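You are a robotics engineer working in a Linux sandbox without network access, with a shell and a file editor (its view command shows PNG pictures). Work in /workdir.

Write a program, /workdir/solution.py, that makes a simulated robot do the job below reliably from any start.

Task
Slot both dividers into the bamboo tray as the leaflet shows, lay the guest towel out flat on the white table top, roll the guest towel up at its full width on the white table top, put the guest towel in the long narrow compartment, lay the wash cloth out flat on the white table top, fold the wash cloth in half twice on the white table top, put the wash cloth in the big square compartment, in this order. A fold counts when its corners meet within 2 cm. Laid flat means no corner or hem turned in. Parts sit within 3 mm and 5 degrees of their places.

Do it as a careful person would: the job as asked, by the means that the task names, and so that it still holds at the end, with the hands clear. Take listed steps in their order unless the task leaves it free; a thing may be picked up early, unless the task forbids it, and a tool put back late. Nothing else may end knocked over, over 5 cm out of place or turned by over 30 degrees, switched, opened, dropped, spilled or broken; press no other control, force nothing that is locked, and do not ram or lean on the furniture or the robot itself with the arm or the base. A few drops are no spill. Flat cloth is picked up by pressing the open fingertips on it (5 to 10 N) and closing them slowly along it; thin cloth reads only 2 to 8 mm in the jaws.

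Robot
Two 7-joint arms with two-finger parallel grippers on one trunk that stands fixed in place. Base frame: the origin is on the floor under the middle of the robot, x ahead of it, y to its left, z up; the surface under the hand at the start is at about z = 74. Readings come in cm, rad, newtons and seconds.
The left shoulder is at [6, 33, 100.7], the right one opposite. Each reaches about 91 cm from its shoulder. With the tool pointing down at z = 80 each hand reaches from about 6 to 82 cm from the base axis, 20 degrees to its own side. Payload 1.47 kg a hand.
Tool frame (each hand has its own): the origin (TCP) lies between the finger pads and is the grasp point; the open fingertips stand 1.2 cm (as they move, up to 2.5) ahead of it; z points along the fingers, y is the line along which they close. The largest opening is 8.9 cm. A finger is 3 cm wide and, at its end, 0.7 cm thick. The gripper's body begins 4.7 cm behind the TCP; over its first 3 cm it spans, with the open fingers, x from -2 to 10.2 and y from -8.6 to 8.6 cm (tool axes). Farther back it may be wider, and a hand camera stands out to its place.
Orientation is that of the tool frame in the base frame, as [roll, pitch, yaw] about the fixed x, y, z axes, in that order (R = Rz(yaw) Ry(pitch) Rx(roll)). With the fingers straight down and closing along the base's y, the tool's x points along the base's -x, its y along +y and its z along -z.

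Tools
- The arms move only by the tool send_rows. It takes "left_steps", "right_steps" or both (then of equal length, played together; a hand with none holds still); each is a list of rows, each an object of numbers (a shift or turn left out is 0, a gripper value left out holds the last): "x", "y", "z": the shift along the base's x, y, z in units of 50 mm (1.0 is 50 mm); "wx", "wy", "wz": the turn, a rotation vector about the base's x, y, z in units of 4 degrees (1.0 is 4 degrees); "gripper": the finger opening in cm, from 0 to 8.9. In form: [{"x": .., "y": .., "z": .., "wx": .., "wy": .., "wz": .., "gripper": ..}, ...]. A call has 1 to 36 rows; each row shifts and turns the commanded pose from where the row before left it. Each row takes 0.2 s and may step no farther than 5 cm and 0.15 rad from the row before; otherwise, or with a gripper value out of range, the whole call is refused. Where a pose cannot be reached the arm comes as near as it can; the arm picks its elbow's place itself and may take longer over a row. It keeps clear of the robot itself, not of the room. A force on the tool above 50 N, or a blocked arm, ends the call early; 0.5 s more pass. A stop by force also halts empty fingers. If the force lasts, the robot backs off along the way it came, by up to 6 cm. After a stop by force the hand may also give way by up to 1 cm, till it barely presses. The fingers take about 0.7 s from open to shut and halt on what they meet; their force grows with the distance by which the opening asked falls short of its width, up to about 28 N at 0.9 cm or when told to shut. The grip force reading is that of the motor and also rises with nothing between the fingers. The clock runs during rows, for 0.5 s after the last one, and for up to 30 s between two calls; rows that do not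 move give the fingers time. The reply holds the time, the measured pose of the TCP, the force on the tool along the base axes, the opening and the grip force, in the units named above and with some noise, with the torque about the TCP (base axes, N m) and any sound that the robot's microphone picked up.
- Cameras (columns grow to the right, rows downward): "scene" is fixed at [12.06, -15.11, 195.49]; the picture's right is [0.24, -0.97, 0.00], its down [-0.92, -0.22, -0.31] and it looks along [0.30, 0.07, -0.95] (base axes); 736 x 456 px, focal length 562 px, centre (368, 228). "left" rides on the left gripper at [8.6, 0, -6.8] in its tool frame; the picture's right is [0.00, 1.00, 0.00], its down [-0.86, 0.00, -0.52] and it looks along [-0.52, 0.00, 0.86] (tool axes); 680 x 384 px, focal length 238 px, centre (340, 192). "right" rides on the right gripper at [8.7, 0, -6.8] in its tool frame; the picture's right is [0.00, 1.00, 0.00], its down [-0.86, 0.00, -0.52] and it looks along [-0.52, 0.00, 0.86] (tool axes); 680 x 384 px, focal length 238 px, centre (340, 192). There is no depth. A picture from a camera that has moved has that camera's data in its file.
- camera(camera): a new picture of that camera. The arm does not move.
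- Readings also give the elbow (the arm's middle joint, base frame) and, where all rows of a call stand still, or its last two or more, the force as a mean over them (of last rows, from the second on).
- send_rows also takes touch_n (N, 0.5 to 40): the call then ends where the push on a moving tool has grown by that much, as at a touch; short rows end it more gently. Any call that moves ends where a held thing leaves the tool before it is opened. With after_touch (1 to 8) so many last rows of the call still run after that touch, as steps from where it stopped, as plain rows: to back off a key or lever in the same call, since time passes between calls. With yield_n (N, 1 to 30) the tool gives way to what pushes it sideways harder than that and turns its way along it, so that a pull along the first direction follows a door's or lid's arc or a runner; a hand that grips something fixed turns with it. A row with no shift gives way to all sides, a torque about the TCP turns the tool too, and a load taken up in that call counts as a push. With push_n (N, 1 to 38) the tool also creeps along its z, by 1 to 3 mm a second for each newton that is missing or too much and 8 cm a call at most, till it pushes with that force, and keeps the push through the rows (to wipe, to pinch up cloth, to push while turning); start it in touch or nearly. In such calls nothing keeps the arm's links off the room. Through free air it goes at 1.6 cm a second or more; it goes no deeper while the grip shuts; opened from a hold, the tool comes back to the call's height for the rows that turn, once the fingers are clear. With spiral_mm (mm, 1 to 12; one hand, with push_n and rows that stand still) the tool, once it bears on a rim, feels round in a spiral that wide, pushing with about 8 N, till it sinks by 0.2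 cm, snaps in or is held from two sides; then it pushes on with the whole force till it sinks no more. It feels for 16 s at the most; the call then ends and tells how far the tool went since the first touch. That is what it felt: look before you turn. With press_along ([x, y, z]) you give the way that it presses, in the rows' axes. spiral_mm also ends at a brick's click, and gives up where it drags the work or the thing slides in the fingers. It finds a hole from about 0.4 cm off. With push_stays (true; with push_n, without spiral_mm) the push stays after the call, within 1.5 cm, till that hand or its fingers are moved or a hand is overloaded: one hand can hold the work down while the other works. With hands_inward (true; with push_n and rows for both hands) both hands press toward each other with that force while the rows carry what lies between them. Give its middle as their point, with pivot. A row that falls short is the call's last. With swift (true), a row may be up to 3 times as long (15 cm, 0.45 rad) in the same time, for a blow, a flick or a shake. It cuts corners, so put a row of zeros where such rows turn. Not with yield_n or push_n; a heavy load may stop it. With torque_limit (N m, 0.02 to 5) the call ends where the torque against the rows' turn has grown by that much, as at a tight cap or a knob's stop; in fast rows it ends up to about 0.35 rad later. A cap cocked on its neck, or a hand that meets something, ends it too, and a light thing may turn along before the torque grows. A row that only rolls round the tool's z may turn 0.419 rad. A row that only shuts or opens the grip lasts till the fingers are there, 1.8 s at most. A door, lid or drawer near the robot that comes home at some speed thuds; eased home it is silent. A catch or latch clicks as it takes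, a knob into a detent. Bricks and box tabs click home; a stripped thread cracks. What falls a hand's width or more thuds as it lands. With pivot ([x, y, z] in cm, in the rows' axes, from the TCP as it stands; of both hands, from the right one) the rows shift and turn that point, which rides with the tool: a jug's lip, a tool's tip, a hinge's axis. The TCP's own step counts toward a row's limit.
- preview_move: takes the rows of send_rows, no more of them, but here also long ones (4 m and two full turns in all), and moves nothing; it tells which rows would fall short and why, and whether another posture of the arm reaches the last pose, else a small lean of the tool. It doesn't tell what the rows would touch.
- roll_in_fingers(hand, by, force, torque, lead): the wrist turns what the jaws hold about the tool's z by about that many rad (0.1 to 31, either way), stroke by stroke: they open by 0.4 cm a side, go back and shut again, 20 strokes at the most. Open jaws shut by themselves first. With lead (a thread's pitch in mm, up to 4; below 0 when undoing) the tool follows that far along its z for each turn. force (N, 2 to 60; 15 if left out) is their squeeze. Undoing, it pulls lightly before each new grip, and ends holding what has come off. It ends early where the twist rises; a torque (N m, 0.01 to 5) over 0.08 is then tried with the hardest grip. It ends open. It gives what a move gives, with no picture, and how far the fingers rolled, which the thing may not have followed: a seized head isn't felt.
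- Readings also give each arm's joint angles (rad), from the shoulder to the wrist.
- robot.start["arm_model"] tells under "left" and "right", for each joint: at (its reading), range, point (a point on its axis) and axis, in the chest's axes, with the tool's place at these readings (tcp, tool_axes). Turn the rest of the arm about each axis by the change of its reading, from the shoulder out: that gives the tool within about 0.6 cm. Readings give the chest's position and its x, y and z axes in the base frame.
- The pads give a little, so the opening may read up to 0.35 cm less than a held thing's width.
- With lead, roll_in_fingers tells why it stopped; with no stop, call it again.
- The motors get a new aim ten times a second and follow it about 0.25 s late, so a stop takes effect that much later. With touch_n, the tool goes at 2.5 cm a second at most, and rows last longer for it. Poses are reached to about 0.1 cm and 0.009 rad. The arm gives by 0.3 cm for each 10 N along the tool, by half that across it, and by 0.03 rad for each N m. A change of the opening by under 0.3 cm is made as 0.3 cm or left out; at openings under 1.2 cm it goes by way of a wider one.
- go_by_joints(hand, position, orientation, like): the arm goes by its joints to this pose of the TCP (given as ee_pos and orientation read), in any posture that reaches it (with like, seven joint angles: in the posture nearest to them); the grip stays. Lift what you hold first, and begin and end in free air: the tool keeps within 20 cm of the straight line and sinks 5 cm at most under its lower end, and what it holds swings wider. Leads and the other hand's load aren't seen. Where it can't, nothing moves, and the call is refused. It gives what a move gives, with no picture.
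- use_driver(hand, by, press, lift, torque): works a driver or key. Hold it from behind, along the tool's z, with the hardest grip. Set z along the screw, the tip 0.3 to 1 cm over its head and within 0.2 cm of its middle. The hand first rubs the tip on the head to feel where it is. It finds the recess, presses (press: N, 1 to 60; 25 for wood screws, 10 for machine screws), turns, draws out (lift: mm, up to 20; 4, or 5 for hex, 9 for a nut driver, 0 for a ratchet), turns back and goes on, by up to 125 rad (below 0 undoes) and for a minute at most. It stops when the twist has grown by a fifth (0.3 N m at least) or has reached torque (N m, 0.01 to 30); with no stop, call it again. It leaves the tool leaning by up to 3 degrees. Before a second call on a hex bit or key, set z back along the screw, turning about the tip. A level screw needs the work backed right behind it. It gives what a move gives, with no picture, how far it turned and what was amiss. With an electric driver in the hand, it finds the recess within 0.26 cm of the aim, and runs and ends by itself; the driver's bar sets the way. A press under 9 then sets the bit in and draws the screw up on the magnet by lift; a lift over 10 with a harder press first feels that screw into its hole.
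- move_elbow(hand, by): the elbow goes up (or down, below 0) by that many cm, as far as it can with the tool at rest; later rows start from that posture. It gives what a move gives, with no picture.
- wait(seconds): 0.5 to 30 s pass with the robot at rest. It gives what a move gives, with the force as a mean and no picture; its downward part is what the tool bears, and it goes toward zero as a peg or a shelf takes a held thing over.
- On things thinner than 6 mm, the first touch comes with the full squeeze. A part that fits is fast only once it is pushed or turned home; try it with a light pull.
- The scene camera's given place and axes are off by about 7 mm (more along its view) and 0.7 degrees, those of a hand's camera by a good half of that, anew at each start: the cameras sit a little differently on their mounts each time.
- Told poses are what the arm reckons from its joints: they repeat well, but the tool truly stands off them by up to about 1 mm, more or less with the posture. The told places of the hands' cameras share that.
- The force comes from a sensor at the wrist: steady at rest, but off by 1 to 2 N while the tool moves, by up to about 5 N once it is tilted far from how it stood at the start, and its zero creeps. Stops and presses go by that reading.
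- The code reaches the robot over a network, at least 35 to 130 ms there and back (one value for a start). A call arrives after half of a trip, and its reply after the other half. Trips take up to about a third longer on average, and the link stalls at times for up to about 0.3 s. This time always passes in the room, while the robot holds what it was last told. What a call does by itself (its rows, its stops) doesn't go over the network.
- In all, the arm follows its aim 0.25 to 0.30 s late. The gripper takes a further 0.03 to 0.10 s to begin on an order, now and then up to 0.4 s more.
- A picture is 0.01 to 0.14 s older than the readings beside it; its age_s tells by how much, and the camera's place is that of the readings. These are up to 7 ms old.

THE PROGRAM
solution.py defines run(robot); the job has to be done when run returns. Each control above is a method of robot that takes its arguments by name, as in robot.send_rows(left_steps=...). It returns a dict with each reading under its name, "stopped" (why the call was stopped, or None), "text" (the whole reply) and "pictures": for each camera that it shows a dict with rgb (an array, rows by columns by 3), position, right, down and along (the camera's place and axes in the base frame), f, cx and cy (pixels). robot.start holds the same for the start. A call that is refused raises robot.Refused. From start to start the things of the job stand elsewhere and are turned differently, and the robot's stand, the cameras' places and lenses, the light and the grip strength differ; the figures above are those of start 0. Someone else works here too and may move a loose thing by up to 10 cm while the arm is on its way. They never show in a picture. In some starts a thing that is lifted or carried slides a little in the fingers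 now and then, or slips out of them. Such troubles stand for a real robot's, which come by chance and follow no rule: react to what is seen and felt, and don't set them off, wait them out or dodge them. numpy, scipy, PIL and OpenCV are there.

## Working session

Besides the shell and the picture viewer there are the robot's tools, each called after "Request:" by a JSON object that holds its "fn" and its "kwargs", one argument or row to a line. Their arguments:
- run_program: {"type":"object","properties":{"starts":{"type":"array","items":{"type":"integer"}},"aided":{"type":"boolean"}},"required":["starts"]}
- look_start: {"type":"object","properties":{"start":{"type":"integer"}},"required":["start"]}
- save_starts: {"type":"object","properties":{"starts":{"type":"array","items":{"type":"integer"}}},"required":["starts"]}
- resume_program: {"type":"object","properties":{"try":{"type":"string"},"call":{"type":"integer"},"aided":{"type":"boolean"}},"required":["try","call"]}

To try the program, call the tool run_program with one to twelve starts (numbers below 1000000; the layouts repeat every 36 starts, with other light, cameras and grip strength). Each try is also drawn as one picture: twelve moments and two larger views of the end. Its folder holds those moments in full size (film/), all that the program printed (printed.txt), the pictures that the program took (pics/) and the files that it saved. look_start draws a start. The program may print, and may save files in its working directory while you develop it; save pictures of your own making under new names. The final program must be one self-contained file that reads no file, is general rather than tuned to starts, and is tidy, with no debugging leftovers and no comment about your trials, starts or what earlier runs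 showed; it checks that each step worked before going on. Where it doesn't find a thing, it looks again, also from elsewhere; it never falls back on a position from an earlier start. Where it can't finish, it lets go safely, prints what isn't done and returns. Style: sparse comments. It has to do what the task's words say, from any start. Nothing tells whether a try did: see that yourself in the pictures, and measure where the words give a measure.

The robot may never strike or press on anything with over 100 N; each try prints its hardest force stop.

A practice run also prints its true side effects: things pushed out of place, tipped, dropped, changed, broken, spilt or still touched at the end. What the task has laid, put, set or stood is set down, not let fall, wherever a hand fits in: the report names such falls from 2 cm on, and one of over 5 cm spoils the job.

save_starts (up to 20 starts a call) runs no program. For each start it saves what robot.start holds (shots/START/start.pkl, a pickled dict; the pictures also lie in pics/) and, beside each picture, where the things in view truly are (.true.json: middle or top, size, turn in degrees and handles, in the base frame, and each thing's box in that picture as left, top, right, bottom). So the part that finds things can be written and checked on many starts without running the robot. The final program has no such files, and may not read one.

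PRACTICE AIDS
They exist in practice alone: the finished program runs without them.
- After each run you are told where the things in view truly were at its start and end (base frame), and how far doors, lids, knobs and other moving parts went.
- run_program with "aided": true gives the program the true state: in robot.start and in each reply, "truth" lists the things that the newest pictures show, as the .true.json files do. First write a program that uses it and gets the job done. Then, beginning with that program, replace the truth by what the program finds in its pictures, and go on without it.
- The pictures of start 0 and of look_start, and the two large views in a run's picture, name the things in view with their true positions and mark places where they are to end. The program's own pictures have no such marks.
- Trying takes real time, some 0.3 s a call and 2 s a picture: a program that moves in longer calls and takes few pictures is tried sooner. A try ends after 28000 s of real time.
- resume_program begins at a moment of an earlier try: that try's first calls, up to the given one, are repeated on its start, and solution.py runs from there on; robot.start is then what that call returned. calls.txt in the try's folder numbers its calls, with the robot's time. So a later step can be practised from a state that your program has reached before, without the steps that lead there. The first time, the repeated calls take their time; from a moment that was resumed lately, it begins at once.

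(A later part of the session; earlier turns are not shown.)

```bash
cd /workdir; cat src/cloth.py
```

```text
from wood import *

# ---------------------------------------------------------------- cloth, as seen

LYING = TABLE + 0.35
AHEAD, LEFTWARD = vec(1, 0), vec(0, 1)


class Corner:
    def __init__(self, index, xy, sides, runs):
        self.index, self.xy, self.sides, self.runs = index, xy, sides, runs
        self.inward = unit(sides[0] + sides[1])
        self.angle = math.acos(np.clip(sides[0] @ sides[1], -1, 1))
        self.quality = math.exp(-((self.angle - 1.45) / 0.6) ** 2) * (0.4 + 0.06 * sum(min(r, 5) for r in runs))


class Track:
    """A line on the table: s runs along it and t to its left."""

    def __init__(self, origin, u, length=0.0, breadth=0.0):
        self.origin, self.u, self.v, self.length, self.breadth = origin, u, perp(u), length, breadth

    def point(self, s, t=0.0):
        return self.origin + self.u * s + self.v * t

    def local(self, xy):
        return (xy - self.origin) @ np.array([self.u, self.v]).T

    def s_at(self, x):
        return (x - self.origin[0]) / self.u[0]


class Shape:
    """The outline of a cloth on the table."""

    STEP = 0.25

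    def __init__(self, grid, mask, z):
        self.grid, self.mask, self.z = grid, mask, z
        self.area, self.middle = grid.area(mask), grid.xy[mask].mean(0)
        ring = max(cv2.findContours(mask.astype(np.uint8), cv2.RETR_EXTERNAL, cv2.CHAIN_APPROX_NONE)[0], key=len)[:, 0]
        ring = ndimage.gaussian_filter1d(grid.xy[ring[:, 1], ring[:, 0]], 1.5, axis=0, mode="wrap")
        ring = np.vstack([ring, ring[:1]])
        s = np.r_[0, np.cumsum(np.linalg.norm(np.diff(ring, axis=0), axis=1))]
        t = np.arange(0, s[-1], self.STEP)
        self.ring = np.stack([np.interp(t, s, ring[:, k]) for k in (0, 1)], 1)
        if cv2.contourArea(self.ring.astype(np.float32), True) < 0:
            self.ring = self.ring[::-1]
        self.corners = self.find_corners()

    @classmethod
    def of(cls, view, kind, z=LYING, grid=Grid((18, -90), (108, 85), 0.2)):
        mask = view.kinds(grid.points(z)) == kind
        pieces = grid.pieces(ndimage.binary_fill_holes(grid.opened(grid.closed(mask, 1.0), 0.6)), 30)
        return cls(grid, pieces[0], z) if pieces else None

    def stretch(self, start, count):
        return self.ring[(start + np.sign(count) * np.arange(abs(count) + 1)) % len(self.ring)]

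    def find_corners(self):
        ahead, behind = (np.roll(self.ring, k, 0) - self.ring for k in (-12, 12))
        bend = (np.arctan2(behind[:, 1], behind[:, 0]) - np.arctan2(ahead[:, 1], ahead[:, 0])) % (2 * math.pi)
        corners = []
        for i in np.flatnonzero((bend < 2.3) & (bend == ndimage.minimum_filter1d(bend, 25, mode="wrap"))):
            sides, runs = [], []
            for way in (1, -1):
                line = self.stretch(i, way * 170)
                side = unit(line[14] - line[3])
                bent = [np.abs((line[3:k] - line[3]) @ perp(unit(line[k] - line[3]))).max() > 0.25 + 0.008 * k
                        for k in range(8, 170, 4)]
                sides.append(side)
                runs.append(1.0 + (bent + [True]).index(True))
            corners.append(Corner(i, self.ring[i], sides, runs))
        return corners

    def bulge(self, a, b):
        """How far the outline from corner a on to corner b strays from a straight line."""
        line = self.stretch(a.index, (b.index - a.index) % len(self.ring))
        return float(np.abs((line - a.xy) @ perp(unit(b.xy - a.xy))).max())

    def core(self):
        return self.grid.xy[self.mask][self.depth()[self.mask].argmax()]

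    def track(self, about):
        """The middle line of the rectangle that fits it best, running roughly along `about`."""
        yaw = self.grid.rectangle(self.mask)[3]
        axes = Track(self.middle, heading(angle(about) + wrap(yaw - angle(about), math.pi / 2)))
        low, high = np.percentile(axes.local(self.ring), (6, 94), axis=0)
        return Track(axes.point(low[0], (low[1] + high[1]) / 2), axes.u, *(high - low))

    def ends(self, track, t):
        """Where it begins and ends along the track at this side offset."""
        s, side = track.local(self.ring).T
        s = s[np.abs(side - t) < max(1.5, np.abs(side - t).min() + 0.3)]
        middle = (s.min() + s.max()) / 2
        return float(np.median(s[s <= middle])), float(np.median(s[s >= middle]))

    def far_edge(self, track, sides):
        """Where the straight line that most of its far edge follows meets these side offsets."""
        s, side = track.local(self.ring).T
        ts = [t for t in np.arange(min(sides), max(sides), 0.7) if np.abs(side - t).min() < 0.5]
        slope, offset = stats.siegelslopes([s[np.abs(side - t) < 0.5].max() for t in ts], ts)
        return [offset + slope * t for t in sides]

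    def depth(self):
        return ndimage.distance_transform_edt(self.mask) * self.grid.step

    def creases(self, view, margin):
        """The area, beyond a margin, where the shading shows the edge of a layer or a sharp wrinkle."""
        light = cv2.GaussianBlur(sample(view.light, project(view.pic, self.grid.points(self.z))), (0, 0), 1)
        slopes = [g - ndimage.median_filter(g, int(2 / self.grid.step) + 1) for g in np.gradient(light, self.grid.step)]
        return self.grid.area((np.hypot(*slopes) > 0.11) & (self.depth() > margin))

    def gaps(self, track):
        """How far the outline stays from each corner of its rectangle."""
        return [np.linalg.norm(self.ring - track.point(s, t * track.breadth), axis=1).min()
                for s in (0, track.length) for t in (-0.5, 0.5)]


# ---------------------------------------------------------------- cloth, as handled

class Pinch:
    """Where the jaws close on a cloth, and the line along which they do."""

    def __init__(self, xy, across, corner=None, tilt=0.0):
        self.xy, self.across, self.corner, self.lean = xy, across, corner, across * tilt


Hold = collections.namedtuple("Hold", "score lean hem pinches yaws")


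class Cloth:
    def __init__(self, bench, kind, size, name):
        self.b, self.kind, self.size, self.name = bench, kind, size, name
        self.place = self.view = self.line = None
        self.yaws, self.twist = {}, 2.6

    @property
    def home(self):
        return vec(self.b.front + 13, self.b.lane + 16)

    # -- looking

    def outline(self, view):
        return Shape.of(view, self.kind, LYING, Grid((self.b.near - 0.5, -90), (108, 85), 0.2))

    def look(self):
        b = self.b
        for _ in range(4):
            if self.place is None:
                self.place = self.search()
            if self.place[0] < b.front + 25 and self.place[1] < b.lane + 25:
                hand, other, yaw = "right", "left", 1.4
            else:
                hand, other, yaw = "left", "right", 0.0
            P = b.aimed(hand, self.place, yaw)
            b.travel({hand: P, other: b.rest_pose(other)}, 92)
            b.unwind(hand, P)
            b.unwind("left", b.pose("left"))
            self.view = b.look(hand, P)
            shape = self.outline(self.view)
            if shape and norm(shape.middle - self.place) < 8:
                self.place = shape.middle
                return shape
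            self.place = shape.middle if shape else None
        raise Failed(f"the {self.name} was lost from sight")

    def corners(self, shape):
        return [corner for corner in shape.corners if corner.xy[0] > self.b.near + 0.6]

    def search(self):
        for hand, other in (HANDS, HANDS[::-1]):
            self.b.rest(other)
            for view in self.b.overviews(hand):
                shape = self.outline(view)
                if shape:
                    return shape.middle
        raise Failed(f"the {self.name} was not found")

    # -- fingertips

    def tip(self, hand):
        p, R = self.b.tool(hand)
        return p + R[:, 2] * tip_reach(self.b.grip[hand])

    def reaching(self, hand, tip, yaw, lean=(0, 0), grip=0, way=None, most=1.5):
        """The pose with the fingertips at `tip`, leaning along `way` as far as the reach demands."""
        b = self.b
        away = unit((tip - b.arms[hand].shoulder)[:2])
        way = away if way is None else way * np.sign(way @ away)
        poses = []
        for extra in np.arange(0, most, 0.03):
            tilt = np.asarray(lean) + way * extra
            poses.append(pose(tip - down(yaw, tilt)[:, 2] * tip_reach(grip), yaw, tilt, grip))
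            if b.slack(hand, poses[-1]) > 1.2:
                break
        return max(poses, key=lambda P: b.slack(hand, P))

    def pinch_pose(self, hand, pinch, yaw, height=0.0, grip=6.0):
        return self.reaching(hand, at(pinch.xy, TABLE + height), yaw, pinch.lean, grip, perp(pinch.across), 0.9)

    def pinch(self, pinches, yaws, grip=6.0, hover=5.0, shift=(0, 0), push=6):
        """Down till the fingertips touch, and shut them along the cloth while the hand moves by `shift`."""
        b = self.b
        above = {h: self.pinch_pose(h, p, yaws[h], hover, grip) for h, p in pinches.items()}
        b.travel(above, 90)
        if any(norm(b.pose(h)[:3] - P[:3]) > 1.5 for h, P in above.items()):
            self.twist = max(self.twist - 0.4, 1.8)
            return False
        for hand, pinch in pinches.items():
            b.move({hand: self.pinch_pose(hand, pinch, yaws[hand], -0.5, grip)}, touch_n=push / 2)
        if max(self.tip(h)[2] for h in pinches) > TABLE + hover - 1.5:
            return False
        closing = [{"gripper": float(g), "x": shift[0] / 30, "y": shift[1] / 30} for g in np.linspace(grip, 0, 7)[1:]]
        stop = b.send({h: [{"gripper": grip}] * 2 + closing + [{}] for h in pinches}, push_n=push)
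        self.yaws = dict(yaws)
        return self.holding(*pinches) and "force" not in (stop or "") and max(map(b.width, pinches)) < grip - 1.5

    def holding(self, *hands):
        return all(self.b.width(h) > 0.12 for h in hands)

    def release(self, hands, opening=5.0):
        b = self.b
        b.go({h: b.letting_go(h, opening) for h in hands}, 14)

    def stroke(self, track, spots, stations, speed, sideways=True):
        """Take the fingertips through stations (s, height, lean, opening), each hand offset by its (s, t)."""
        way, most = (track.v, 0.5) if sideways else (None, 1.0)
        self.b.go({h: [self.reaching(h, at(track.point(s + ds, t), TABLE + z), self.yaws[h], track.u * lean, grip, way, most)
                       for s, z, lean, grip in stations] for h, (ds, t) in spots.items()}, speed)

    def check_hold(self, *hands):
        if not self.holding(*hands):
            raise Slipped(self.name)

    def let_go(self, track, spots, s, z, lean, opening):
        """Open a little and draw the fingers out from under the layer they held."""
        out = -np.sign(lean)
        self.stroke(track, spots, [(s, z, lean, opening)] * 2 + [(s + 2.2 * out, z + 0.6, lean, opening)], 6)
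        self.stroke(track, spots, [(s + 3.5 * out, z + 2, lean / 2, opening), (s + 3 * out, 8, 0, 3)], 12)

    def outward(self, track, spots):
        """Yaws that close the jaws along the track, with the cameras away from each other."""
        return {h: self.b.yaw(h, track.point(*spot), angle(track.v * spot[1]) if len(spots) > 1 else angle(track.v),
                              2 * math.pi / (3 - len(spots))) for h, spot in spots.items()}

    def scoop(self, shape, track, sides, bite, tilt):
        """One finger holds the cloth `bite` from its edge while the other sweeps the edge up against it."""
        edges = {h: shape.ends(track, t)[0] for h, t in sides.items()}
        room = min(track.point(edges[h], t)[0] for h, t in sides.items()) - self.b.near
        grip = bite + (np.clip(room - 1.4, 0.6, 1.5) if track.u[0] > 0.7 else 1.5)
        spots = {h: (edges[h] + bite - grip / 2, t) for h, t in sides.items()}
        pinches = {h: Pinch(track.point(*spot), track.u, tilt=tilt) for h, spot in spots.items()}
        if not self.pinch(pinches, self.outward(track, spots), grip, shift=(track.u * grip / 2).tolist()):
            raise Missed(self.name)
        return np.mean([s for s, _ in spots.values()]) + grip / 2

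    def unhand(self, track, spots, s, z, lean, opening=4.0, way=((2.5, 1.5), (4, 5))):
        """Let a scooped edge fall forward: the upper finger opens, then the lower one slides out from under it."""
        def jaws(ds, dz, gap):
            return s + ds - gap / 2 * math.cos(lean), z + dz - gap / 2 * math.sin(lean), lean, gap

        rise = max(0.8 + lean * 2, 0)
        self.stroke(track, spots, [jaws(0, 0, 1.3), jaws(0, rise, opening), jaws(0, rise, opening)], 4)
        self.stroke(track, spots, [jaws(ds, dz, opening) for ds, dz in way] + [(s + 2, 9, 0, opening)], 8)

    def slide(self, shape, goal, swing=0.0):
        """Draw the heap across the table with the left hand, turning it by `swing`."""
        b = self.b
        spot = shape.core()
        yaw = b.bearing("left", spot) + 0.2
        if self.pinch({"left": Pinch(spot, perp(heading(yaw)))}, {"left": yaw}):
            end = goal + (turn(UP * swing) @ at(spot - shape.middle, 0))[:2]
            b.go({"left": [self.reaching("left", at(spot + (end - spot) * t, TABLE + 1.5), yaw + swing * t)
                           for t in np.linspace(0, 1, 6)]}, 12)
            self.place = goal
        self.release(["left"])

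    def shake_out(self, shape, layered):
        """Hang it from one hand, by its top layer or by a corner, and lay it out across the lane."""
        b = self.b
        b.rest("right")
        corner = max(self.corners(shape), key=lambda c: c.quality - 0.02 * norm(c.xy - self.home), default=None)
        if layered or not corner:
            pinch, grip, push = Pinch(shape.core(), perp(heading(shape.grid.rectangle(shape.mask)[3]))), 3.5, 3
        else:
            pinch, grip, push = Pinch(corner.xy + corner.inward * 2, corner.inward), 6.0, 6
        yaw = b.yaw("left", pinch.xy, angle(perp(pinch.across)), math.pi)
        if not self.pinch({"left": pinch}, {"left": yaw}, grip, 8, push=push):
            raise Slipped(self.name)
        height, end = 0.95 * norm(self.size), vec(b.front + 8, b.lane + 4)
        way = [at(pinch.xy, 8), at(self.home, height * 0.6), at(end + LEFTWARD * 0.85 * height, height),
               at(end + LEFTWARD * 0.5 * height, 0.5 * height), at(end + LEFTWARD * 5, 4), at(end, 1.5)]
        b.go({"left": [self.reaching("left", p + UP * TABLE, yaw) for p in way]}, 14)
        self.release(["left"])
        self.place = end + LEFTWARD * 0.4 * height

    def retrieve(self, shape):
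        """Lift the cloth out of the tray, or from beside it, and bring it to the lane."""
        b = self.b
        b.rest("left")
        view = b.look_down("right", shape.middle, 36)
        if not b.track_tray(view):
            b.refind_tray()
        shape = Shape.of(view, self.kind, TABLE + 2.5) or shape
        depth, spots = shape.depth()[shape.mask], shape.grid.xy[shape.mask]
        x, y = ((spots - b.tray.p[:2]) @ b.tray.R[:2, :2]).T
        walls = (np.abs(np.abs(x) - TRAY[0] / 2), np.abs(x - CROSS[0]), np.abs(np.abs(y) - TRAY[1] / 2) - 2,
                 np.where(x > CROSS[0], np.abs(y - CROSS[1]) - 2, 9))
        spot = spots[np.argmax(np.minimum(depth + 1, np.min(walls, 0)))]
        yaw = b.yaw("right", spot, b.tray.yaw, math.pi)
        if self.pinch({"right": Pinch(spot, perp(heading(yaw)))}, {"right": yaw}, 5.0, 10):
            high = [at(spot, TABLE + 32), vec(b.front + 20, b.lane + 12, TABLE + 32)]
            b.go({"right": [b.within_reach("right", self.reaching("right", p, yaw)) for p in high]}, 14)
        self.set_down()

    def in_lane(self, kind):
        """Whether the last look showed any of that material in the lane."""
        b = self.b
        grid = Grid((b.front, b.lane), (b.front + 42, min(b.lane + 30, b.left - 24)), 0.5)
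        return grid.area(self.view.kinds(grid.points(LYING)) == kind) > 12

    def park(self):
        """Out of the lane, lengthwise along the table's left edge."""
        b = self.b
        self.place = None
        for _ in range(4):
            shape = self.look()
            if shape.ring[:, 1].min() > min(b.lane + 33, b.left - 23) and shape.ring[:, 0].min() > b.near + 24:
                return
            _, length, breadth, yaw = shape.grid.rectangle(shape.mask)
            try:
                side = np.clip(b.lane + 33 + breadth, b.left - 1.5, b.left + 2.5) - breadth / 2
                self.slide(shape, vec(min(b.near + 50, 80), min(side, b.lane + 50)), wrap(-yaw, math.pi))
            except (Slipped, Blocked):
                self.set_down()

    # -- laying flat

    def grips(self, shape, avoid):
        """Ways to take the cloth by two corners, the most promising first."""
        b, options = self.b, []
        for first, second in itertools.permutations(self.corners(shape), 2):
            span = norm(second.xy - first.xy)
            if not 13 < span < self.size[1] + 2.5:
                continue
            along, bulge = unit(second.xy - first.xy), shape.bulge(first, second)
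            hem = (bulge < 0.8 and abs(span - self.size[0] + 0.4) < 1.4
                   and all(abs(c.angle - 1.62) < 0.22 for c in (first, second)))
            score = first.quality + second.quality + 0.01 * span + hem
            if bulge < 1.5 and span > 0.8 * self.size[0]:
                inward = perp(along)
                pinches = [Pinch(c.xy + inward * 1.5 + along * s * 2.0, inward, c) for c, s in ((first, 1), (second, -1))]
                score += 0.4 + 0.6 * (abs(span - self.size[0]) < 3)
            else:
                pinches = [Pinch(c.xy + c.inward * 2.0, c.inward, c) for c in (first, second)]
            score -= sum(0.35 * (norm(c.xy - xy) < 5) for c in (first, second) for xy in avoid)
            score -= sum(self.crowded(p.xy, 4.5) for p in pinches)
            for order in (pinches, pinches[::-1]):
                swing = wrap(math.pi / 2 - angle(order[0].xy - order[1].xy))
                if abs(swing) > 1.65:
                    continue
                cost, yaws = self.stance(order, swing)
                pair = {h: Pinch(p.xy, perp(heading(yaws[h])), p.corner) for h, p in zip(HANDS, order)}
                poses = {h: self.pinch_pose(h, p, yaws[h], 5) for h, p in pair.items()}
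                lean = max(norm(P[4:6]) + (b.slack(h, P) < 0.5) for h, P in poses.items())
                if cost < 3:
                    options.append(Hold(score - cost - 0.15 * abs(swing) - lean - 0.5 * (lean > 0.5), lean, hem, pair, yaws))
        return sorted(options, key=lambda o: -o.score)

    def stance(self, pinches, swing):
        """Yaws that close along the pinches' lines as nearly as the wrists and the other hand allow, and their cost."""
        b, choices = self.b, []
        for hand, pinch, other in zip(HANDS, pinches, pinches[::-1]):
            choices.append([])
            for side, skew in itertools.product((1, -1), (0, 0.35, -0.35, 0.7, -0.7)):
                yaw = b.yaw(hand, pinch.xy, angle(pinch.across) + side * math.pi / 2 + skew)
                if max(abs(yaw - b.bearing(hand, pinch.xy)), abs(yaw + swing - b.bearing(hand, vec(50, 15)))) < self.twist:
                    choices[-1].append((0.6 * skew ** 2 + 0.05 * (1 + heading(yaw) @ unit(other.xy - pinch.xy)), yaw))
        for (cost, left), (more, right) in sorted(itertools.product(*choices), key=lambda c: c[0][0] + c[1][0]):
            if b.clearance([p.xy for p in pinches], (left, right)) > 0.5:
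                return cost + more, {"left": left, "right": right}
        return math.inf, {h: 0.0 for h in HANDS}

    def foreign(self, xy):
        """Which of these places show something other than this cloth or the bare table."""
        return np.isin(self.view.kinds(np.insert(xy, 2, LYING, -1)), (*WOOD, GREEN + YELLOW - self.kind))

    def crowded(self, xy, radius):
        return self.foreign(xy + np.array([heading(a) * radius for a in np.arange(0, 6.2, 0.2)])).mean() > 0.1

    def take(self, pinches, yaws):
        if not self.pinch(pinches, yaws):
            return False
        self.line = math.pi / 2 + wrap(angle(self.tip("left") - self.tip("right")) - math.pi / 2)
        self.b.go({h: self.reaching(h, self.tip(h) + UP * 4, yaws[h]) for h in HANDS}, 10)
        return self.holding(*HANDS)

    def span(self):
        return norm((self.tip("left") - self.tip("right"))[:2])

    def carry(self, stations, span=None, speed=16):
        """Move both held corners, side by side, so that the point between them passes these (x, y, height)."""
        state = vec(*(self.tip("left") + self.tip("right")) / 2, self.span(), self.line)
        paths = {h: [] for h in HANDS}
        for x, y, z in stations:
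            goal = vec(x, y, TABLE + z, span or state[3], math.pi / 2)
            count = int(max(norm((goal - state)[:3]) / 6, abs(goal[4] - state[4]) / 0.25)) + 1
            for s in np.linspace(state, goal, count + 1)[1:]:
                for hand, side in zip(HANDS, (0.5, -0.5)):
                    tip = s[:3] + at(heading(s[4]), 0) * side * s[3]
                    paths[hand].append(self.reaching(hand, tip, self.yaws[hand] + s[4] - self.line))
            state = goal
        self.yaws = {h: yaw + math.pi / 2 - self.line for h, yaw in self.yaws.items()}
        self.line = math.pi / 2
        self.b.go(paths, speed)

    def pull_taut(self, most):
        b = self.b
        out = at(unit((self.tip("left") - self.tip("right"))[:2]), 0) * max(most - self.span(), 0.2) / 2
        b.move({"left": moved(b.pose("left"), *out), "right": moved(b.pose("right"), *-out)}, 5, touch_n=3)
        self.check_hold(*HANDS)
        return self.span() - 0.4

    def lay(self, span, toward):
        """Let the hanging cloth touch down and draw it out along the lane."""
        b = self.b
        y = b.lane + max(span + 4, self.size[0]) / 2
        drop = min(self.size.prod() / (span + 4), self.size[1]) - 4
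        start, end = (b.front + drop + 8, max(b.front + 3, b.near + 7.3)) if toward else (b.front - 6, b.front + drop + 2)
        self.carry([(start, y, drop + 1)], span)
        self.carry([(end + (6 if toward else -6), y, 4), (end, y, 1.0 if toward else 1.5)], span, 12)
        self.place = vec(b.front + drop / 2 + 2, y)

    def set_down(self):
        """Lower whatever is still held onto the lane, let go and draw back."""
        b = self.b
        for hand in sorted(HANDS, key=b.width):
            tip, yaw = self.tip(hand), b.pose(hand)[3]
            try:
                if b.grip[hand] < 5 and self.holding(hand) and tip[2] > TABLE + 6:
                    self.place = vec(b.front + 17, b.lane + 15)
                    over, end = at(self.place + AHEAD * 5, tip[2]), at(self.place - AHEAD * 4, TABLE + 1.5)
                    b.go({hand: [self.reaching(hand, p, yaw, grip=b.grip[hand]) for p in (over, (over + end) / 2, end)]}, 12)
            except (Slipped, Blocked):
                pass
            b.withdraw(hand, max(b.width(hand) + 1, 5))

    def is_flat(self, shape):
        track = shape.track(AHEAD)
        scale = vec(track.breadth, track.length) / self.size
        return (shape.area > 0.96 * self.size.prod() and max(shape.gaps(track)) < 1.4
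                and scale.min() > 0.968 * max(scale.max(), 1))

    def well_placed(self, shape):
        b, track = self.b, shape.track(AHEAD)
        return (abs(track.u[1]) < 0.22 and shape.ring[:, 0].min() > b.near + 1.8 and track.origin[0] < b.front + 10
                and abs(shape.middle[1] - b.lane - 15) < 6
                and self.foreign(shape.ring + (shape.ring - shape.middle) * 0.06).mean() < 0.01)

    def spread(self, hold, toward):
        """Lift the cloth by two corners, pull it taut and lay it down. Returns where the corners were let go."""
        home = self.home
        if not self.take(hold.pinches, hold.yaws):
            raise Slipped(self.name)
        if self.size[0] == self.size[1] and not hold.hem:
            self.carry([(*home, 3)])
            self.place = home
            if self.pull_taut(self.size[1] + 2) > self.size[1]:
                self.carry([(*home, 1)])
                return self.drop()
        self.carry([(*home + vec(0, 3), self.size[1])])
        self.lay(self.pull_taut(norm(self.size) + 2), toward)
        return self.drop()

    def drop(self):
        places = [self.tip(h)[:2] for h in HANDS]
        self.release(HANDS)
        return places

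    def flatten(self, other=None, layered=False):
        """Lay it down by one end and then by the other until it lies flat in the lane."""
        b = self.b
        toward, avoid, best, stale, slides = False, [], 0, 0, 0
        for _ in range(45):
            shape = self.look()
            b.widen_lane(self.view, 2.5)
            flat, share = self.is_flat(shape), shape.area / self.size.prod()
            if flat and self.well_placed(shape):
                return shape
            if other and self.in_lane(other.kind):
                other.park()
                shape = self.look()
            stale, best = (0, share) if share > best + 0.06 else (stale + 1, best)
            holds, tried, avoid = self.grips(shape, [] if flat else avoid), avoid, []
            if share > 0.9 and shape.track(AHEAD).breadth > self.size[0] + 6:
                holds = [hold for hold in holds if hold.hem]
            awkward = not holds or holds[0].lean > 0.5
            slides = slides + 1 if awkward and norm(shape.middle - self.home) > 6 and slides < 2 else 0
            try:
                if shape.middle[1] < b.lane - 4:
                    self.retrieve(shape)
                elif slides:
                    self.slide(shape, self.home)
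                elif awkward or layered and share < 0.6 or stale > (2 if share < 0.6 else 6):
                    by_top, layered, best = layered or stale > 2 and share < 0.3, False, 0
                    self.shake_out(shape, by_top)
                else:
                    toward, layered = holds[0].hem and (flat or not toward), False
                    avoid = tried + [p.xy for p in holds[0].pinches.values()]
                    avoid = self.spread(holds[0], toward)
            except (Slipped, Blocked):
                self.set_down()
        raise Failed(f"the {self.name} does not lie flat")

    # -- putting away

    def over_tray(self, hover):
        """With the cloth in the right hand, go to `hover()` and see where the tray is now."""
        b = self.b
        b.go({"right": b.within_reach("right", hover())}, 16)
        b.send({"right": [{}]})
        if not b.track_tray(b.see("right")):
            b.refind_tray()
            b.travel({"right": b.within_reach("right", hover())}, 100, 16)
        self.check_hold("right")

    def in_tray(self, middle, size, height):
        """The cloth's outline if it lies within that compartment."""
        b = self.b
        self.place = b.tray.point(middle)[:2]
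        self.view = b.look_down("right", self.place, 32)
        b.track_tray(self.view)
        shape = Shape.of(self.view, self.kind, FLOOR + height)
        inside = shape and np.all(np.abs((shape.ring - b.tray.point(middle)[:2]) @ b.tray.R[:2, :2]) < size / 2 + 0.7)
        return shape if inside else None

    def attempt(self, step, shape, *args):
        """Do a step, and again from a fresh look if its pinch missed and left the cloth as it was."""
        before = shape.track(AHEAD)
        for _ in range(3):
            try:
                return step(shape, *args)
            except Missed:
                self.set_down()
            self.look()
            shape = Shape.of(self.view, self.kind, shape.z)
            after = shape.track(before.u)
            change = max(abs(after.length - before.length), abs(after.breadth - before.breadth))
            if change > 1 or abs(after.u[1]) > 0.4 or shape.middle[1] < self.b.lane:
                break
        raise Slipped(self.name)

    def run(self, other=None):
        for attempt in range(20):
            shape = self.flatten(other, attempt > 0)
            try:
                shape = self.shape_up(shape)
                if shape and self.attempt(self.stow, shape):
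                    return
            except (Slipped, Blocked):
                self.set_down()
        raise Failed(f"the {self.name} is not in its compartment as it should be")
```

```bash
cd /workdir; cat src/towel.py src/main.py src/bench.py
```

```text
from cloth import *

# ---------------------------------------------------------------- the guest towel

SPREAD = {"left": 8.0, "right": -8.0}
ABREAST = {h: (0, t) for h, t in SPREAD.items()}
NARROW = vec(-10.05, 0, 0), vec(9.5, 33.0)


class Towel(Cloth):
    def __init__(self, bench):
        super().__init__(bench, GREEN, vec(27.6, 39.6), "guest towel")

    def nearest(self, track, margin, least):
        """The s along the track that keeps `margin` from the table's edge and is at least at x = `least`."""
        return track.s_at(max(self.b.near + margin + 14 * abs(track.u[1]), least))

    def turn_hem(self, shape):
        """The first turn: the near hem over onto the towel."""
        track = shape.track(AHEAD)
        begin = self.scoop(shape, track, SPREAD, 3.0, 0.1)
        s = min(self.nearest(track, 2.5, 37), begin - 1)
        end = (s + 10.3, 1.7, -0.6)
        self.stroke(track, ABREAST, [(begin, 0.8, 0, 0), (s + 1, 0.8, 0, 0)], 10)
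        self.stroke(track, ABREAST, [(s + 3.1, 2.5, 0, 0), (s + 5.8, 3.6, -0.3, 0), (s + 8.5, 3.2, -0.6, 0), (*end, 0)], 8)
        self.let_go(track, ABREAST, *end, 1.5)
        self.place = track.point(s + 22)

    def flip(self, shape):
        """Take the fold and bring it over the hem, which makes the core of the roll."""
        track, lean, thick, opening = shape.track(AHEAD), 0.44, 0.8, 4.0
        raised = Shape.of(self.view, self.kind, TABLE + 0.95)
        spots = {h: (raised.ends(track, t)[0], t) for h, t in SPREAD.items()}

        def jaws(s, z, gap, grip):
            return s + gap / 2 * math.cos(lean), z + gap / 2 * math.sin(lean), lean, grip

        self.hover(track, spots, 0.2, opening)
        stations = [jaws(s, z, opening, opening) for s, z in ((-1.5, 5), (-1, 0.4), (-0.1, 0.4))]
        for grip in np.linspace(opening, 0, 9)[1:]:
            gap = max(grip, thick)
            stations.append(jaws((opening - gap) * 0.3 - 0.1, 0.4, gap, grip))
        self.stroke(track, spots, stations + stations[-1:] * 2, 15)
        if not self.holding(*HANDS):
            raise Missed(self.name)
        pivot = min(self.nearest(track, 2.5, np.clip(40 - self.b.lane / 2, 34, 38)), 3)
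        end = (pivot + 5.3, 1.6, -0.6)
        self.stroke(track, ABREAST, [(pivot - 0.9, 1.5, 0.17, 0), (pivot - 0.9, 4.0, 0.1, 0), (pivot, 5.6, -0.26, 0),
                                     (pivot + 3.4, 4.4, -0.5, 0), (*end, 0)], 8)
        self.let_go(track, ABREAST, *end, thick + 0.6)
        self.place = track.point(pivot + track.length / 2 - 3)

    def hover(self, track, spots, lean, opening):
        self.yaws = self.outward(track, spots)
        self.b.travel({h: self.reaching(h, at(track.point(*spot), TABLE + 9), self.yaws[h], track.u * lean, opening)
                       for h, spot in spots.items()}, 88)

    def wrap_tail(self, shape, width, height):
        """Bring the tail from the far side over the roll."""
        back, bite, r = shape.track(-AHEAD), 3.2, height / 2 + 0.3
        sides = {"left": -10.5, "right": 10.5}
        begin = self.scoop(shape, back, sides, bite, 0.08)
        far = back.length - width + r
        free, arc = far - begin + 0.4, []
        for a in np.linspace(0.35, math.pi, 9):
            s, z = vec(far, r) - vec(math.sin(a), math.cos(a)) * r + vec(-math.cos(a), 0.8 * math.sin(a)) * max(free - r * a, 0)
            arc.append(vec(s, z + 0.6, -0.3 * (a / math.pi) ** 2, 0))
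        beyond = arc[-1][0] - back.length
        excess = max(beyond - 3, 0)
        arc.append(vec(arc[-1][0] - min(0.25 * excess, 1), max(arc[-1][1] - 0.6 * excess, 1.6), -0.3, 0))
        shift = min(self.nearest(back, 4.5, 38) - arc[-1][0], 0)
        stations = [(begin, 1.2, 0, 0), (begin + shift, 1.2, 0, 0)] + [p + vec(shift, 0, 0, 0) for p in arc]
        spots = {h: (0, t) for h, t in sides.items()}
        self.stroke(back, spots, stations, 10, sideways=False)
        self.check_hold(*HANDS)
        self.unhand(back, spots, *stations[-1][:3], 3.5)
        self.place = back.point(back.length + shift + max(beyond + bite, 0) / 2 - width / 2)

    def tuck_tail(self, track, width, grip, hanging):
        """Lift the roll and set it down on the tail, which then trails on the far side again."""
        raised = Shape.of(self.view, self.kind, TABLE + 1.8)
        spots = {h: (raised.ends(track, t)[1] - width / 2, t) for h, t in SPREAD.items()}
        middle = np.mean([s for s, _ in spots.values()])
        tail, opening, end = max(middle - width / 2, 0), min(width + 2, OPEN), self.nearest(track, 6.5, 42)
        lean, height = np.clip(0.2 * (4.0 - tail), -0.4, 0.3), max(tail, hanging) + 6
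        self.hover(track, spots, 0, opening)
        self.stroke(track, spots, [(0, 0.8, 0, g) for g in (*np.linspace(opening, grip, 6), grip, grip)], 12)
        self.stroke(track, ABREAST, [(middle, 3, 0, grip), (end + height + 1, height, 0.3, grip), (end + 5, 2.2, 0.4, grip),
                                     (end + 1, 1.7, max(lean, 0), grip), (end, 1.4, lean, grip)], 10)
        self.stroke(track, ABREAST, [(end, 1.4, lean, grip + 1.5), (end, 1.5, 0.7 * lean, width), (end, 1.5, 0.7 * lean, width),
                                     (end - 2.5 * lean, 8, 0, width)], 8)
        self.place = track.point(end + max(tail - 5, 0) / 2)

    def progress(self, least, most):
        """Its outline and its track, if it is still square and as long as expected."""
        shape = self.look()
        track = shape.track(AHEAD)
        if (abs(track.breadth - self.size[0] - 0.7) > 2.2 or not least < track.length < most or abs(track.u[1]) > 0.4
                or shape.area < 0.78 * track.length * track.breadth):
            raise Slipped(self.name)
        return shape, track

    def shape_up(self, shape):
        """Roll it up: make a core, then wind the rest round it half a turn at a time."""
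        self.turn_hem(shape)
        shape, track = self.progress(28, 37)
        self.attempt(self.flip, shape)
        shape, track = self.progress(22, track.length - 2.5)
        for turns in range(4):
            before = track.length
            width, height, grip = (np.interp(before, (13, 17, 24), sizes) for sizes in
                                   ((6.5, 5.8, 5.5), (4.2, 3.6, 2.4), (2.4, 2.2, 1.8)))
            self.attempt(self.wrap_tail, shape, width, height)
            shape, track = self.progress(5, before - 1.5)
            self.tuck_tail(track, width + 0.5, grip, before - 11)
            shape, track = self.progress(5 if turns else 12.5, before + 0.5)
            if track.length < 12.2:
                return Shape.of(self.view, self.kind, TABLE + 2.3)
        return None

    def stow(self, shape):
        """Carry the roll by its middle and lower it slantwise, so that the tail's end is swept under it."""
        b, track = self.b, shape.track(AHEAD)
        near, far = shape.ends(track, 0)
        yaw = b.yaw("right", shape.middle, angle(track.v), math.pi)

        def around(s, z, grip=OPEN):
            return self.reaching("right", at(track.point(s), TABLE + z), yaw, grip=grip, way=track.v)

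        def over(s, z, grip=2.8):
            goal = b.tray.point(NARROW[0])[:2]
            turned = b.yaw("right", goal, b.tray.yaw + math.pi / 2, math.pi)
            u = heading(angle(track.u) + turned - yaw)
            return self.reaching("right", at(goal + u * s, FLOOR + z), turned, grip=grip, way=perp(u))

        for s, highest in ((near + min((far - near) / 2, 3.8), 1.3), ((near + far) / 2, 2.3)):
            b.travel({"right": around(s, 7)}, 84)
            b.move({"right": around(s, 0.6)}, touch_n=5)
            height = self.tip("right")[2] - TABLE
            if height < highest:
                break
        else:
            b.go({"right": around(s, 7)}, 10)
            raise Missed(self.name)
        heights = np.linspace(height, 0.5, 3)[1:].tolist() + [0.5] * 3
        b.go({"right": [around(s, z, grip) for z, grip in zip(heights, (7.5, 6, 4.5, 2.8, 2.8))]}, 10)
        b.go({"right": b.within_reach("right", moved(b.pose("right"), dz=18))}, 10)
        self.over_tray(lambda: over(3, 18))
        b.go({"right": [over(3, 18), over(3, 7.5)]}, 10)
        b.move({"right": [over(1.8, 4.6), over(-0.8, 1.6), over(0, 0.8)]}, touch_n=8)
        P = b.pose("right")
        b.go({"right": [moved(P, grip=4.2), moved(P, grip=5.5), moved(P, grip=5.5), moved(P, dz=10, grip=5.5)]}, 8)
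        roll = self.in_tray(*NARROW, 3.0)
        return roll and roll.track(perp(heading(b.tray.yaw))).length > 23 and roll.creases(self.view, 1) < 22
from wash import *

# ---------------------------------------------------------------- the job


def run(robot):
    bench = Bench(robot)
    towel, wash = Towel(bench), WashCloth(bench)
    steps = [("looking over the table", bench.survey),
             ("slotting the long divider", Slotter(bench, LONG, "long divider").run),
             ("slotting the short divider", Slotter(bench, SHORT, "short divider").run),
             ("clearing a place for the towel", lambda: (bench.find_lane(), wash.park())),
             ("laying out, rolling and stowing the guest towel", lambda: towel.run(wash)),
             ("laying out, folding and stowing the wash cloth", wash.run)]
    try:
        while steps:
            steps[0][1]()
            steps.pop(0)
    except Exception as reason:
        print(f"Stopped: {reason}. Not done: " + "; ".join(name for name, _ in steps))
    bench.finish()
from sight import *

# ---------------------------------------------------------------- looking and travelling

EYE = vec(8.65, 0, -6.8)
GAZE = 0.54  # the lean at which a hand's camera looks straight down
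REST = {"left": vec(28, 60, 106), "right": vec(28, -62, 106)}


def eye_pose(eye, yaw, tilt=0.0, grip=OPEN):
    """The pose that has the camera at `eye`, looking down and `tilt` toward `yaw`."""
    lean = heading(yaw) * (GAZE + tilt)
    return pose(eye - down(yaw, lean) @ EYE, yaw, lean, grip)


def frame(P):
    return P[:3], down(P[3], P[4:6])


def backed(P, by, grip=None):
    return moved(P, *(frame(P)[1][:, 2] * -by), grip=grip)


class Bench(Rig):
    """The arms with their cameras, and what is known of the table."""

    def __init__(self, robot):
        super().__init__(robot)
        self.white, self.mount = {}, {h: np.zeros(6) for h in HANDS}
        self.tray = self.near = self.left = self.front = self.lane = None

    def laden(self, hand):
        return self.width(hand) > 0.12 and self.grip[hand] < max(2.9, self.width(hand) - 0.12)

    def slack(self, hand, P):
        return self.arms[hand].slack(*frame(P))

    def wrist(self, hand, P):
        return P[:3] - frame(P)[1][:, 2] * self.arms[hand].along

    def twist(self, hand, P):
        return abs(P[3] - self.bearing(hand, P))

    def yaw(self, hand, p, a, period=2 * math.pi):
        """The heading `a`, give or take whole periods, that turns the wrist least."""
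        middle = self.bearing(hand, p)
        return middle + wrap(a - middle, period)

    def clearance(self, places, yaws):
        """The gap between two upright hands at these places, and between their wrists and forearms."""
        grippers, arms = [], []
        for hand, xy, yaw in zip(HANDS, places, yaws):
            ahead, back = heading(yaw), unit(self.arms[hand].shoulder[:2] - xy)
            grippers.append([xy + ahead * x + perp(ahead) * y for x, y in ((0, -5.5), (0, 0), (0, 5.5), (8, -2.5), (8, 2.5))])
            arms.append([xy + back * x for x in (0, 7.6, 15, 22)])
        return min(distance.cdist(*grippers).min() - 7.0, distance.cdist(*arms).min() - 12.5)

    def within_reach(self, hand, P, margin=1.5):
        P = P.copy()
        while self.slack(hand, P) < margin:
            P[:2] += unit(self.arms[hand].shoulder[:2] - P[:2]) * 0.5
        while self.wrist(hand, P)[0] < 15 and norm(self.wrist(hand, P) - self.arms[hand].shoulder) < 26:
            P[0] += 0.5
        return P

    def settle(self, paths):
        for _ in range(2):
            if any(norm(self.pose(h)[:3] - P[:3]) + 16 * norm(self.pose(h)[3:6] - P[3:6]) > 0.06
                   for h, P in paths.items()):
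                self.go(paths, 8)

    def travel(self, goals, height=90, speed=24):
        """Up to `height` if lower, across, and down to the goals."""
        paths = {}
        for hand, goal in goals.items():
            here = self.pose(hand)
            paths[hand] = [self.within_reach(hand, moved(P, dz=max(height - P[2], 0)), 0.3) for P in (here, goal)] + [goal]
        self.go(paths, speed)

    def unwind(self, hand, P):
        """Go to the high pose P by the joints if the elbow has wandered from above the arm's line."""
        q = self.now[hand + "_joint angles"]
        side = -1 if hand == "left" else 1
        bearing = angle(P[:2] - self.arms[hand].shoulder[:2])
        if abs(q[2]) < 0.8 and abs(q[0] - side * bearing) < 1.1 and abs(q[4]) < 1.5:
            return
        here = self.pose(hand)
        self.go({hand: self.within_reach(hand, moved(here, dz=max(103 - here[2], 0)))})
        try:
            self.take(self.robot.go_by_joints(
                hand=hand, position=P[:3].tolist(), orientation=Rotation.from_matrix(frame(P)[1]).as_euler("xyz").tolist(),
                like=[side * bearing, 0.0, 0.0, 1.8, 0.0, 1.5, float(side * (bearing - P[3]))]))
        except self.robot.Refused:
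            pass

    def rest_pose(self, hand):
        return pose(REST[hand], self.bearing(hand, REST[hand]))

    def rest(self, *hands):
        goals = {h: self.rest_pose(h) for h in hands if norm(self.pose(h)[:3] - REST[h]) > 1}
        if goals:
            self.travel(goals, 96)

    def letting_go(self, hand, opening):
        """The way to open the jaws and draw them back."""
        P = self.pose(hand)
        clear = backed(P, 7, opening)
        clear[4] = min(clear[4], max(clear[0] - 45, 0) / 30)
        return [moved(P, grip=g) for g in (max(opening / 2, P[6]), opening, opening)] + [self.within_reach(hand, clear, 0.3)]

    def withdraw(self, hand, opening):
        """Let go and go to rest, with the elbow raised if the arm is in its own way."""
        for _ in range(3):
            try:
                if self.pose(hand)[2] < 96 or self.laden(hand):
                    self.go({hand: self.letting_go(hand, min(opening, OPEN))}, 12)
                return self.rest(hand)
            except Slipped:
                pass
            except Blocked:
                self.take(self.robot.move_elbow(hand=hand, by=10))
        raise Failed(f"the {hand} arm is stuck")

    def put_down(self, hand):
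        """Set down whatever the hand still holds where it is, and take the hand clear."""
        try:
            if self.laden(hand):
                self.move({hand: moved(self.pose(hand), dz=TABLE + 2 - self.pose(hand)[2])}, touch_n=4)
        except Slipped:
            pass
        self.withdraw(hand, self.width(hand) + 2.5)

    def finish(self):
        for hand in HANDS:
            try:
                self.put_down(hand)
            except (Failed, self.robot.Refused):
                print(f"The {hand} hand could not be taken clear.")

    def see(self, hand):
        pic = self.picture(hand)
        if hand not in self.white:
            self.white[hand] = white_of(pic)
        return View(pic, self.white[hand], self.mount[hand])

    def look(self, hand, P, height=92):
        P = moved(P, grip=self.grip[hand]) if self.laden(hand) else P
        self.travel({hand: self.within_reach(hand, P)}, height)
        self.send({hand: [{}]})
        return self.see(hand)

    def look_down(self, hand, xy, height=34, yaw=None):
        """A view from nearly straight above `xy`, clear of the fingers."""
        yaw = self.bearing(hand, xy) if yaw is None else yaw
        return self.look(hand, eye_pose(at(xy - heading(yaw) * 0.2 * height, TABLE + height), yaw))

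    def aimed(self, hand, xy, yaw, height=46):
        """A pose whose camera has all round `xy` in sight, from as nearly above it as the arm reaches."""
        eye = at(xy - heading(yaw) * 6, TABLE + height)
        while True:
            P = eye_pose(eye, yaw, math.atan2((xy - eye[:2]) @ heading(yaw) - 8, height))
            if self.slack(hand, P) > 1.5:
                return self.within_reach(hand, P)
            eye[:2] += unit(self.arms[hand].shoulder[:2] - eye[:2])

    def overviews(self, hand):
        """Wide views of the table, one after another, for as long as they are wanted."""
        side = 1 if hand == "left" else -1
        for x, y, tilt in ((42, 30, 0.2), (34, 45, 0.2), (55, 10, 0.2), (40, 20, -0.1)):
            P = eye_pose(vec(x, side * y, 125), 0, tilt)
            self.unwind(hand, P)
            yield self.look(hand, P, 104)

    def survey(self):
        self.travel({h: eye_pose(vec(42, y, 125), 0, 0.2) for h, y in zip(HANDS, (30, -30))}, 108)
        for view in self.overviews("left"):
            self.near, self.left = table_edges(view)
            if self.near and self.left:
                break
        else:
            raise Failed("the table's edges were not found")
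        self.find_tray()
        self.rest("left")
        self.calibrate()

    def find_tray(self):
        for view in self.overviews("right"):
            self.tray = find_tray(view)
            if self.tray:
                return view
        raise Failed("the tray was not found")

    def calibrate(self):
        """Find how each camera sits on its hand, and the tray's exact place, from views all round the tray."""
        for _ in range(3):
            middle, bearing = self.tray.p[:2], self.bearing("right", self.tray.p)
            views = [self.look("right", pose(at(middle + heading(bearing + a) * 5.5, z), bearing + a))
                     for a, z in ((-2.1, 106), (-0.3, 93), (2.1, 104))]
            views.append(self.look_down("right", middle, 42))
            tray, share, mount = fit(self.tray, views, WOOD, SLIDING, (16, 8, 4, 2, 2), np.zeros(6))
            tray = right_way_tray(tray, views)
            if tray and share > 0.75:
                self.tray, self.mount["right"] = tray, mount
                return
            self.find_tray()
        raise Failed("the tray could not be measured")

    def track_tray(self, view):
        """Bring the tray's place up to date. False if the view does not show it clearly."""
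        tray, share, _ = fit(self.tray, [view], WOOD, SLIDING + vec(0, 0, 0.1, 0.003, 0.003, 0), (10, 5, 2))
        if share > 0.84:
            self.tray = Box.standing(TRAY, tray.p, tray.yaw)
        return share > 0.84

    def refind_tray(self):
        """Look for the tray afresh, wherever it has been moved to."""
        old, view = self.tray, self.look_down("right", self.tray.p[:2], 48)
        if self.track_tray(view):
            return
        self.tray = find_tray(view)
        if not self.tray:
            view = self.find_tray()
        self.tray = self.tray if abs(wrap(self.tray.yaw - old.yaw)) < math.pi / 2 else self.tray.reversed()
        self.track_tray(view)

    def find_lane(self):
        """The free strip of the table that both hands reach best: its near end and its right side."""
        self.rest("right")
        self.front, self.lane = max(self.near + 3.5, 37), -13.0
        self.widen_lane(next(self.overviews("left")), 0)

    def widen_lane(self, view, least):
        """Keep the lane clear of the rack and the tray, if they stand in it by more than `least`."""
        kinds = view.kinds(WHOLE.points(TABLE + 1))
        cloth = ndimage.binary_dilation(WHOLE.opened(kinds >= GREEN, 1.5), WHOLE.disc(4))
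        x, y = WHOLE.xy[..., 0], WHOLE.xy[..., 1]
        wood = np.isin(kinds, WOOD) & ~cloth & (x > self.near) & (x < self.front + 48) & (y < self.left - 40)
        wood = np.any(WHOLE.pieces(wood, 4) + [wood & False], 0)
        lane = np.max((y + np.where(x < self.front + 20, 6.0, 3.5))[wood], initial=self.lane)
        if lane > self.lane + least:
            self.lane = lane
```

```bash
cd /workdir; python3 dev/ends.py 079; cat dev/ends.py; cat dev/story.py
```

```text
import sys; sys.path[:0]=['/workdir/src','/workdir/dev']
from dv import load, grid
from wash import *
import glob
ims=[]
for d in sorted(glob.glob(f'/workdir/runs/{sys.argv[1]}_start*')):
    p=load(sorted(glob.glob(d+'/pics/*_right.png'),key=lambda f:int(f.split('/')[-1].split('_')[0]))[-1])
    im=p['rgb'][0:340,170:510].copy(); im=np.clip(im*(215/np.percentile(im,92)),0,255).astype(np.uint8); cv2.putText(im,d[-4:],(3,18),0,.7,(255,0,0),2); ims.append(im)
grid(ims,4,340)
import sys; sys.path[:0]=['/workdir/src','/workdir/dev']
from dv import load, grid, truth0
from wash import *
import glob,json
run,lo,hi=sys.argv[1],int(sys.argv[2]),int(sys.argv[3]); ims=[]
for s in sys.argv[4:]:
    d=f'/workdir/runs/{run}_start{s}'
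    fs=sorted(glob.glob(d+'/pics/*t.json'),key=lambda f:int(f.split('/')[-1].split('_')[0]))
    calls=[l.split() for l in open(d+'/calls.txt') if l.split()[-1]=='camera']
    for f,c in zip(fs[len(fs)-len(calls):],calls):
        j=json.load(open(f)); p=vec(*j['position'])
        if not lo<=float(c[1])<=hi or p[2]<103: continue
        pic=load(f[:-5]+'.png'); m=on_plane(pic,vec(340,150),75)[:2]
        v=View(pic,white_of(pic),np.zeros(6)); sh=[k for k in (Shape.of(v,g) for g in (GREEN,YELLOW)) if k]
        if not sh: continue
        if ims and float(c[1])-last<14 and float(c[1])>last: continue
        last=float(c[1])
        m=min(sh,key=lambda k:norm(k.middle-m)).middle; g=Grid.around(m,24,.48)
        im=sample(pic['rgb'],project(pic,g.points(74.8)))[::-1,::-1]; im=np.clip(im*(215/np.percentile(im,90)),0,255).astype(np.uint8).copy()
        cv2.putText(im,f'c{c[0]} {float(c[1]):.0f}s',(1,9),0,.35,(255,0,0),1); cv2.putText(im,s,(2,97),0,.35,(0,0,255),1); ims.append(im)
grid(ims,14,100)
```

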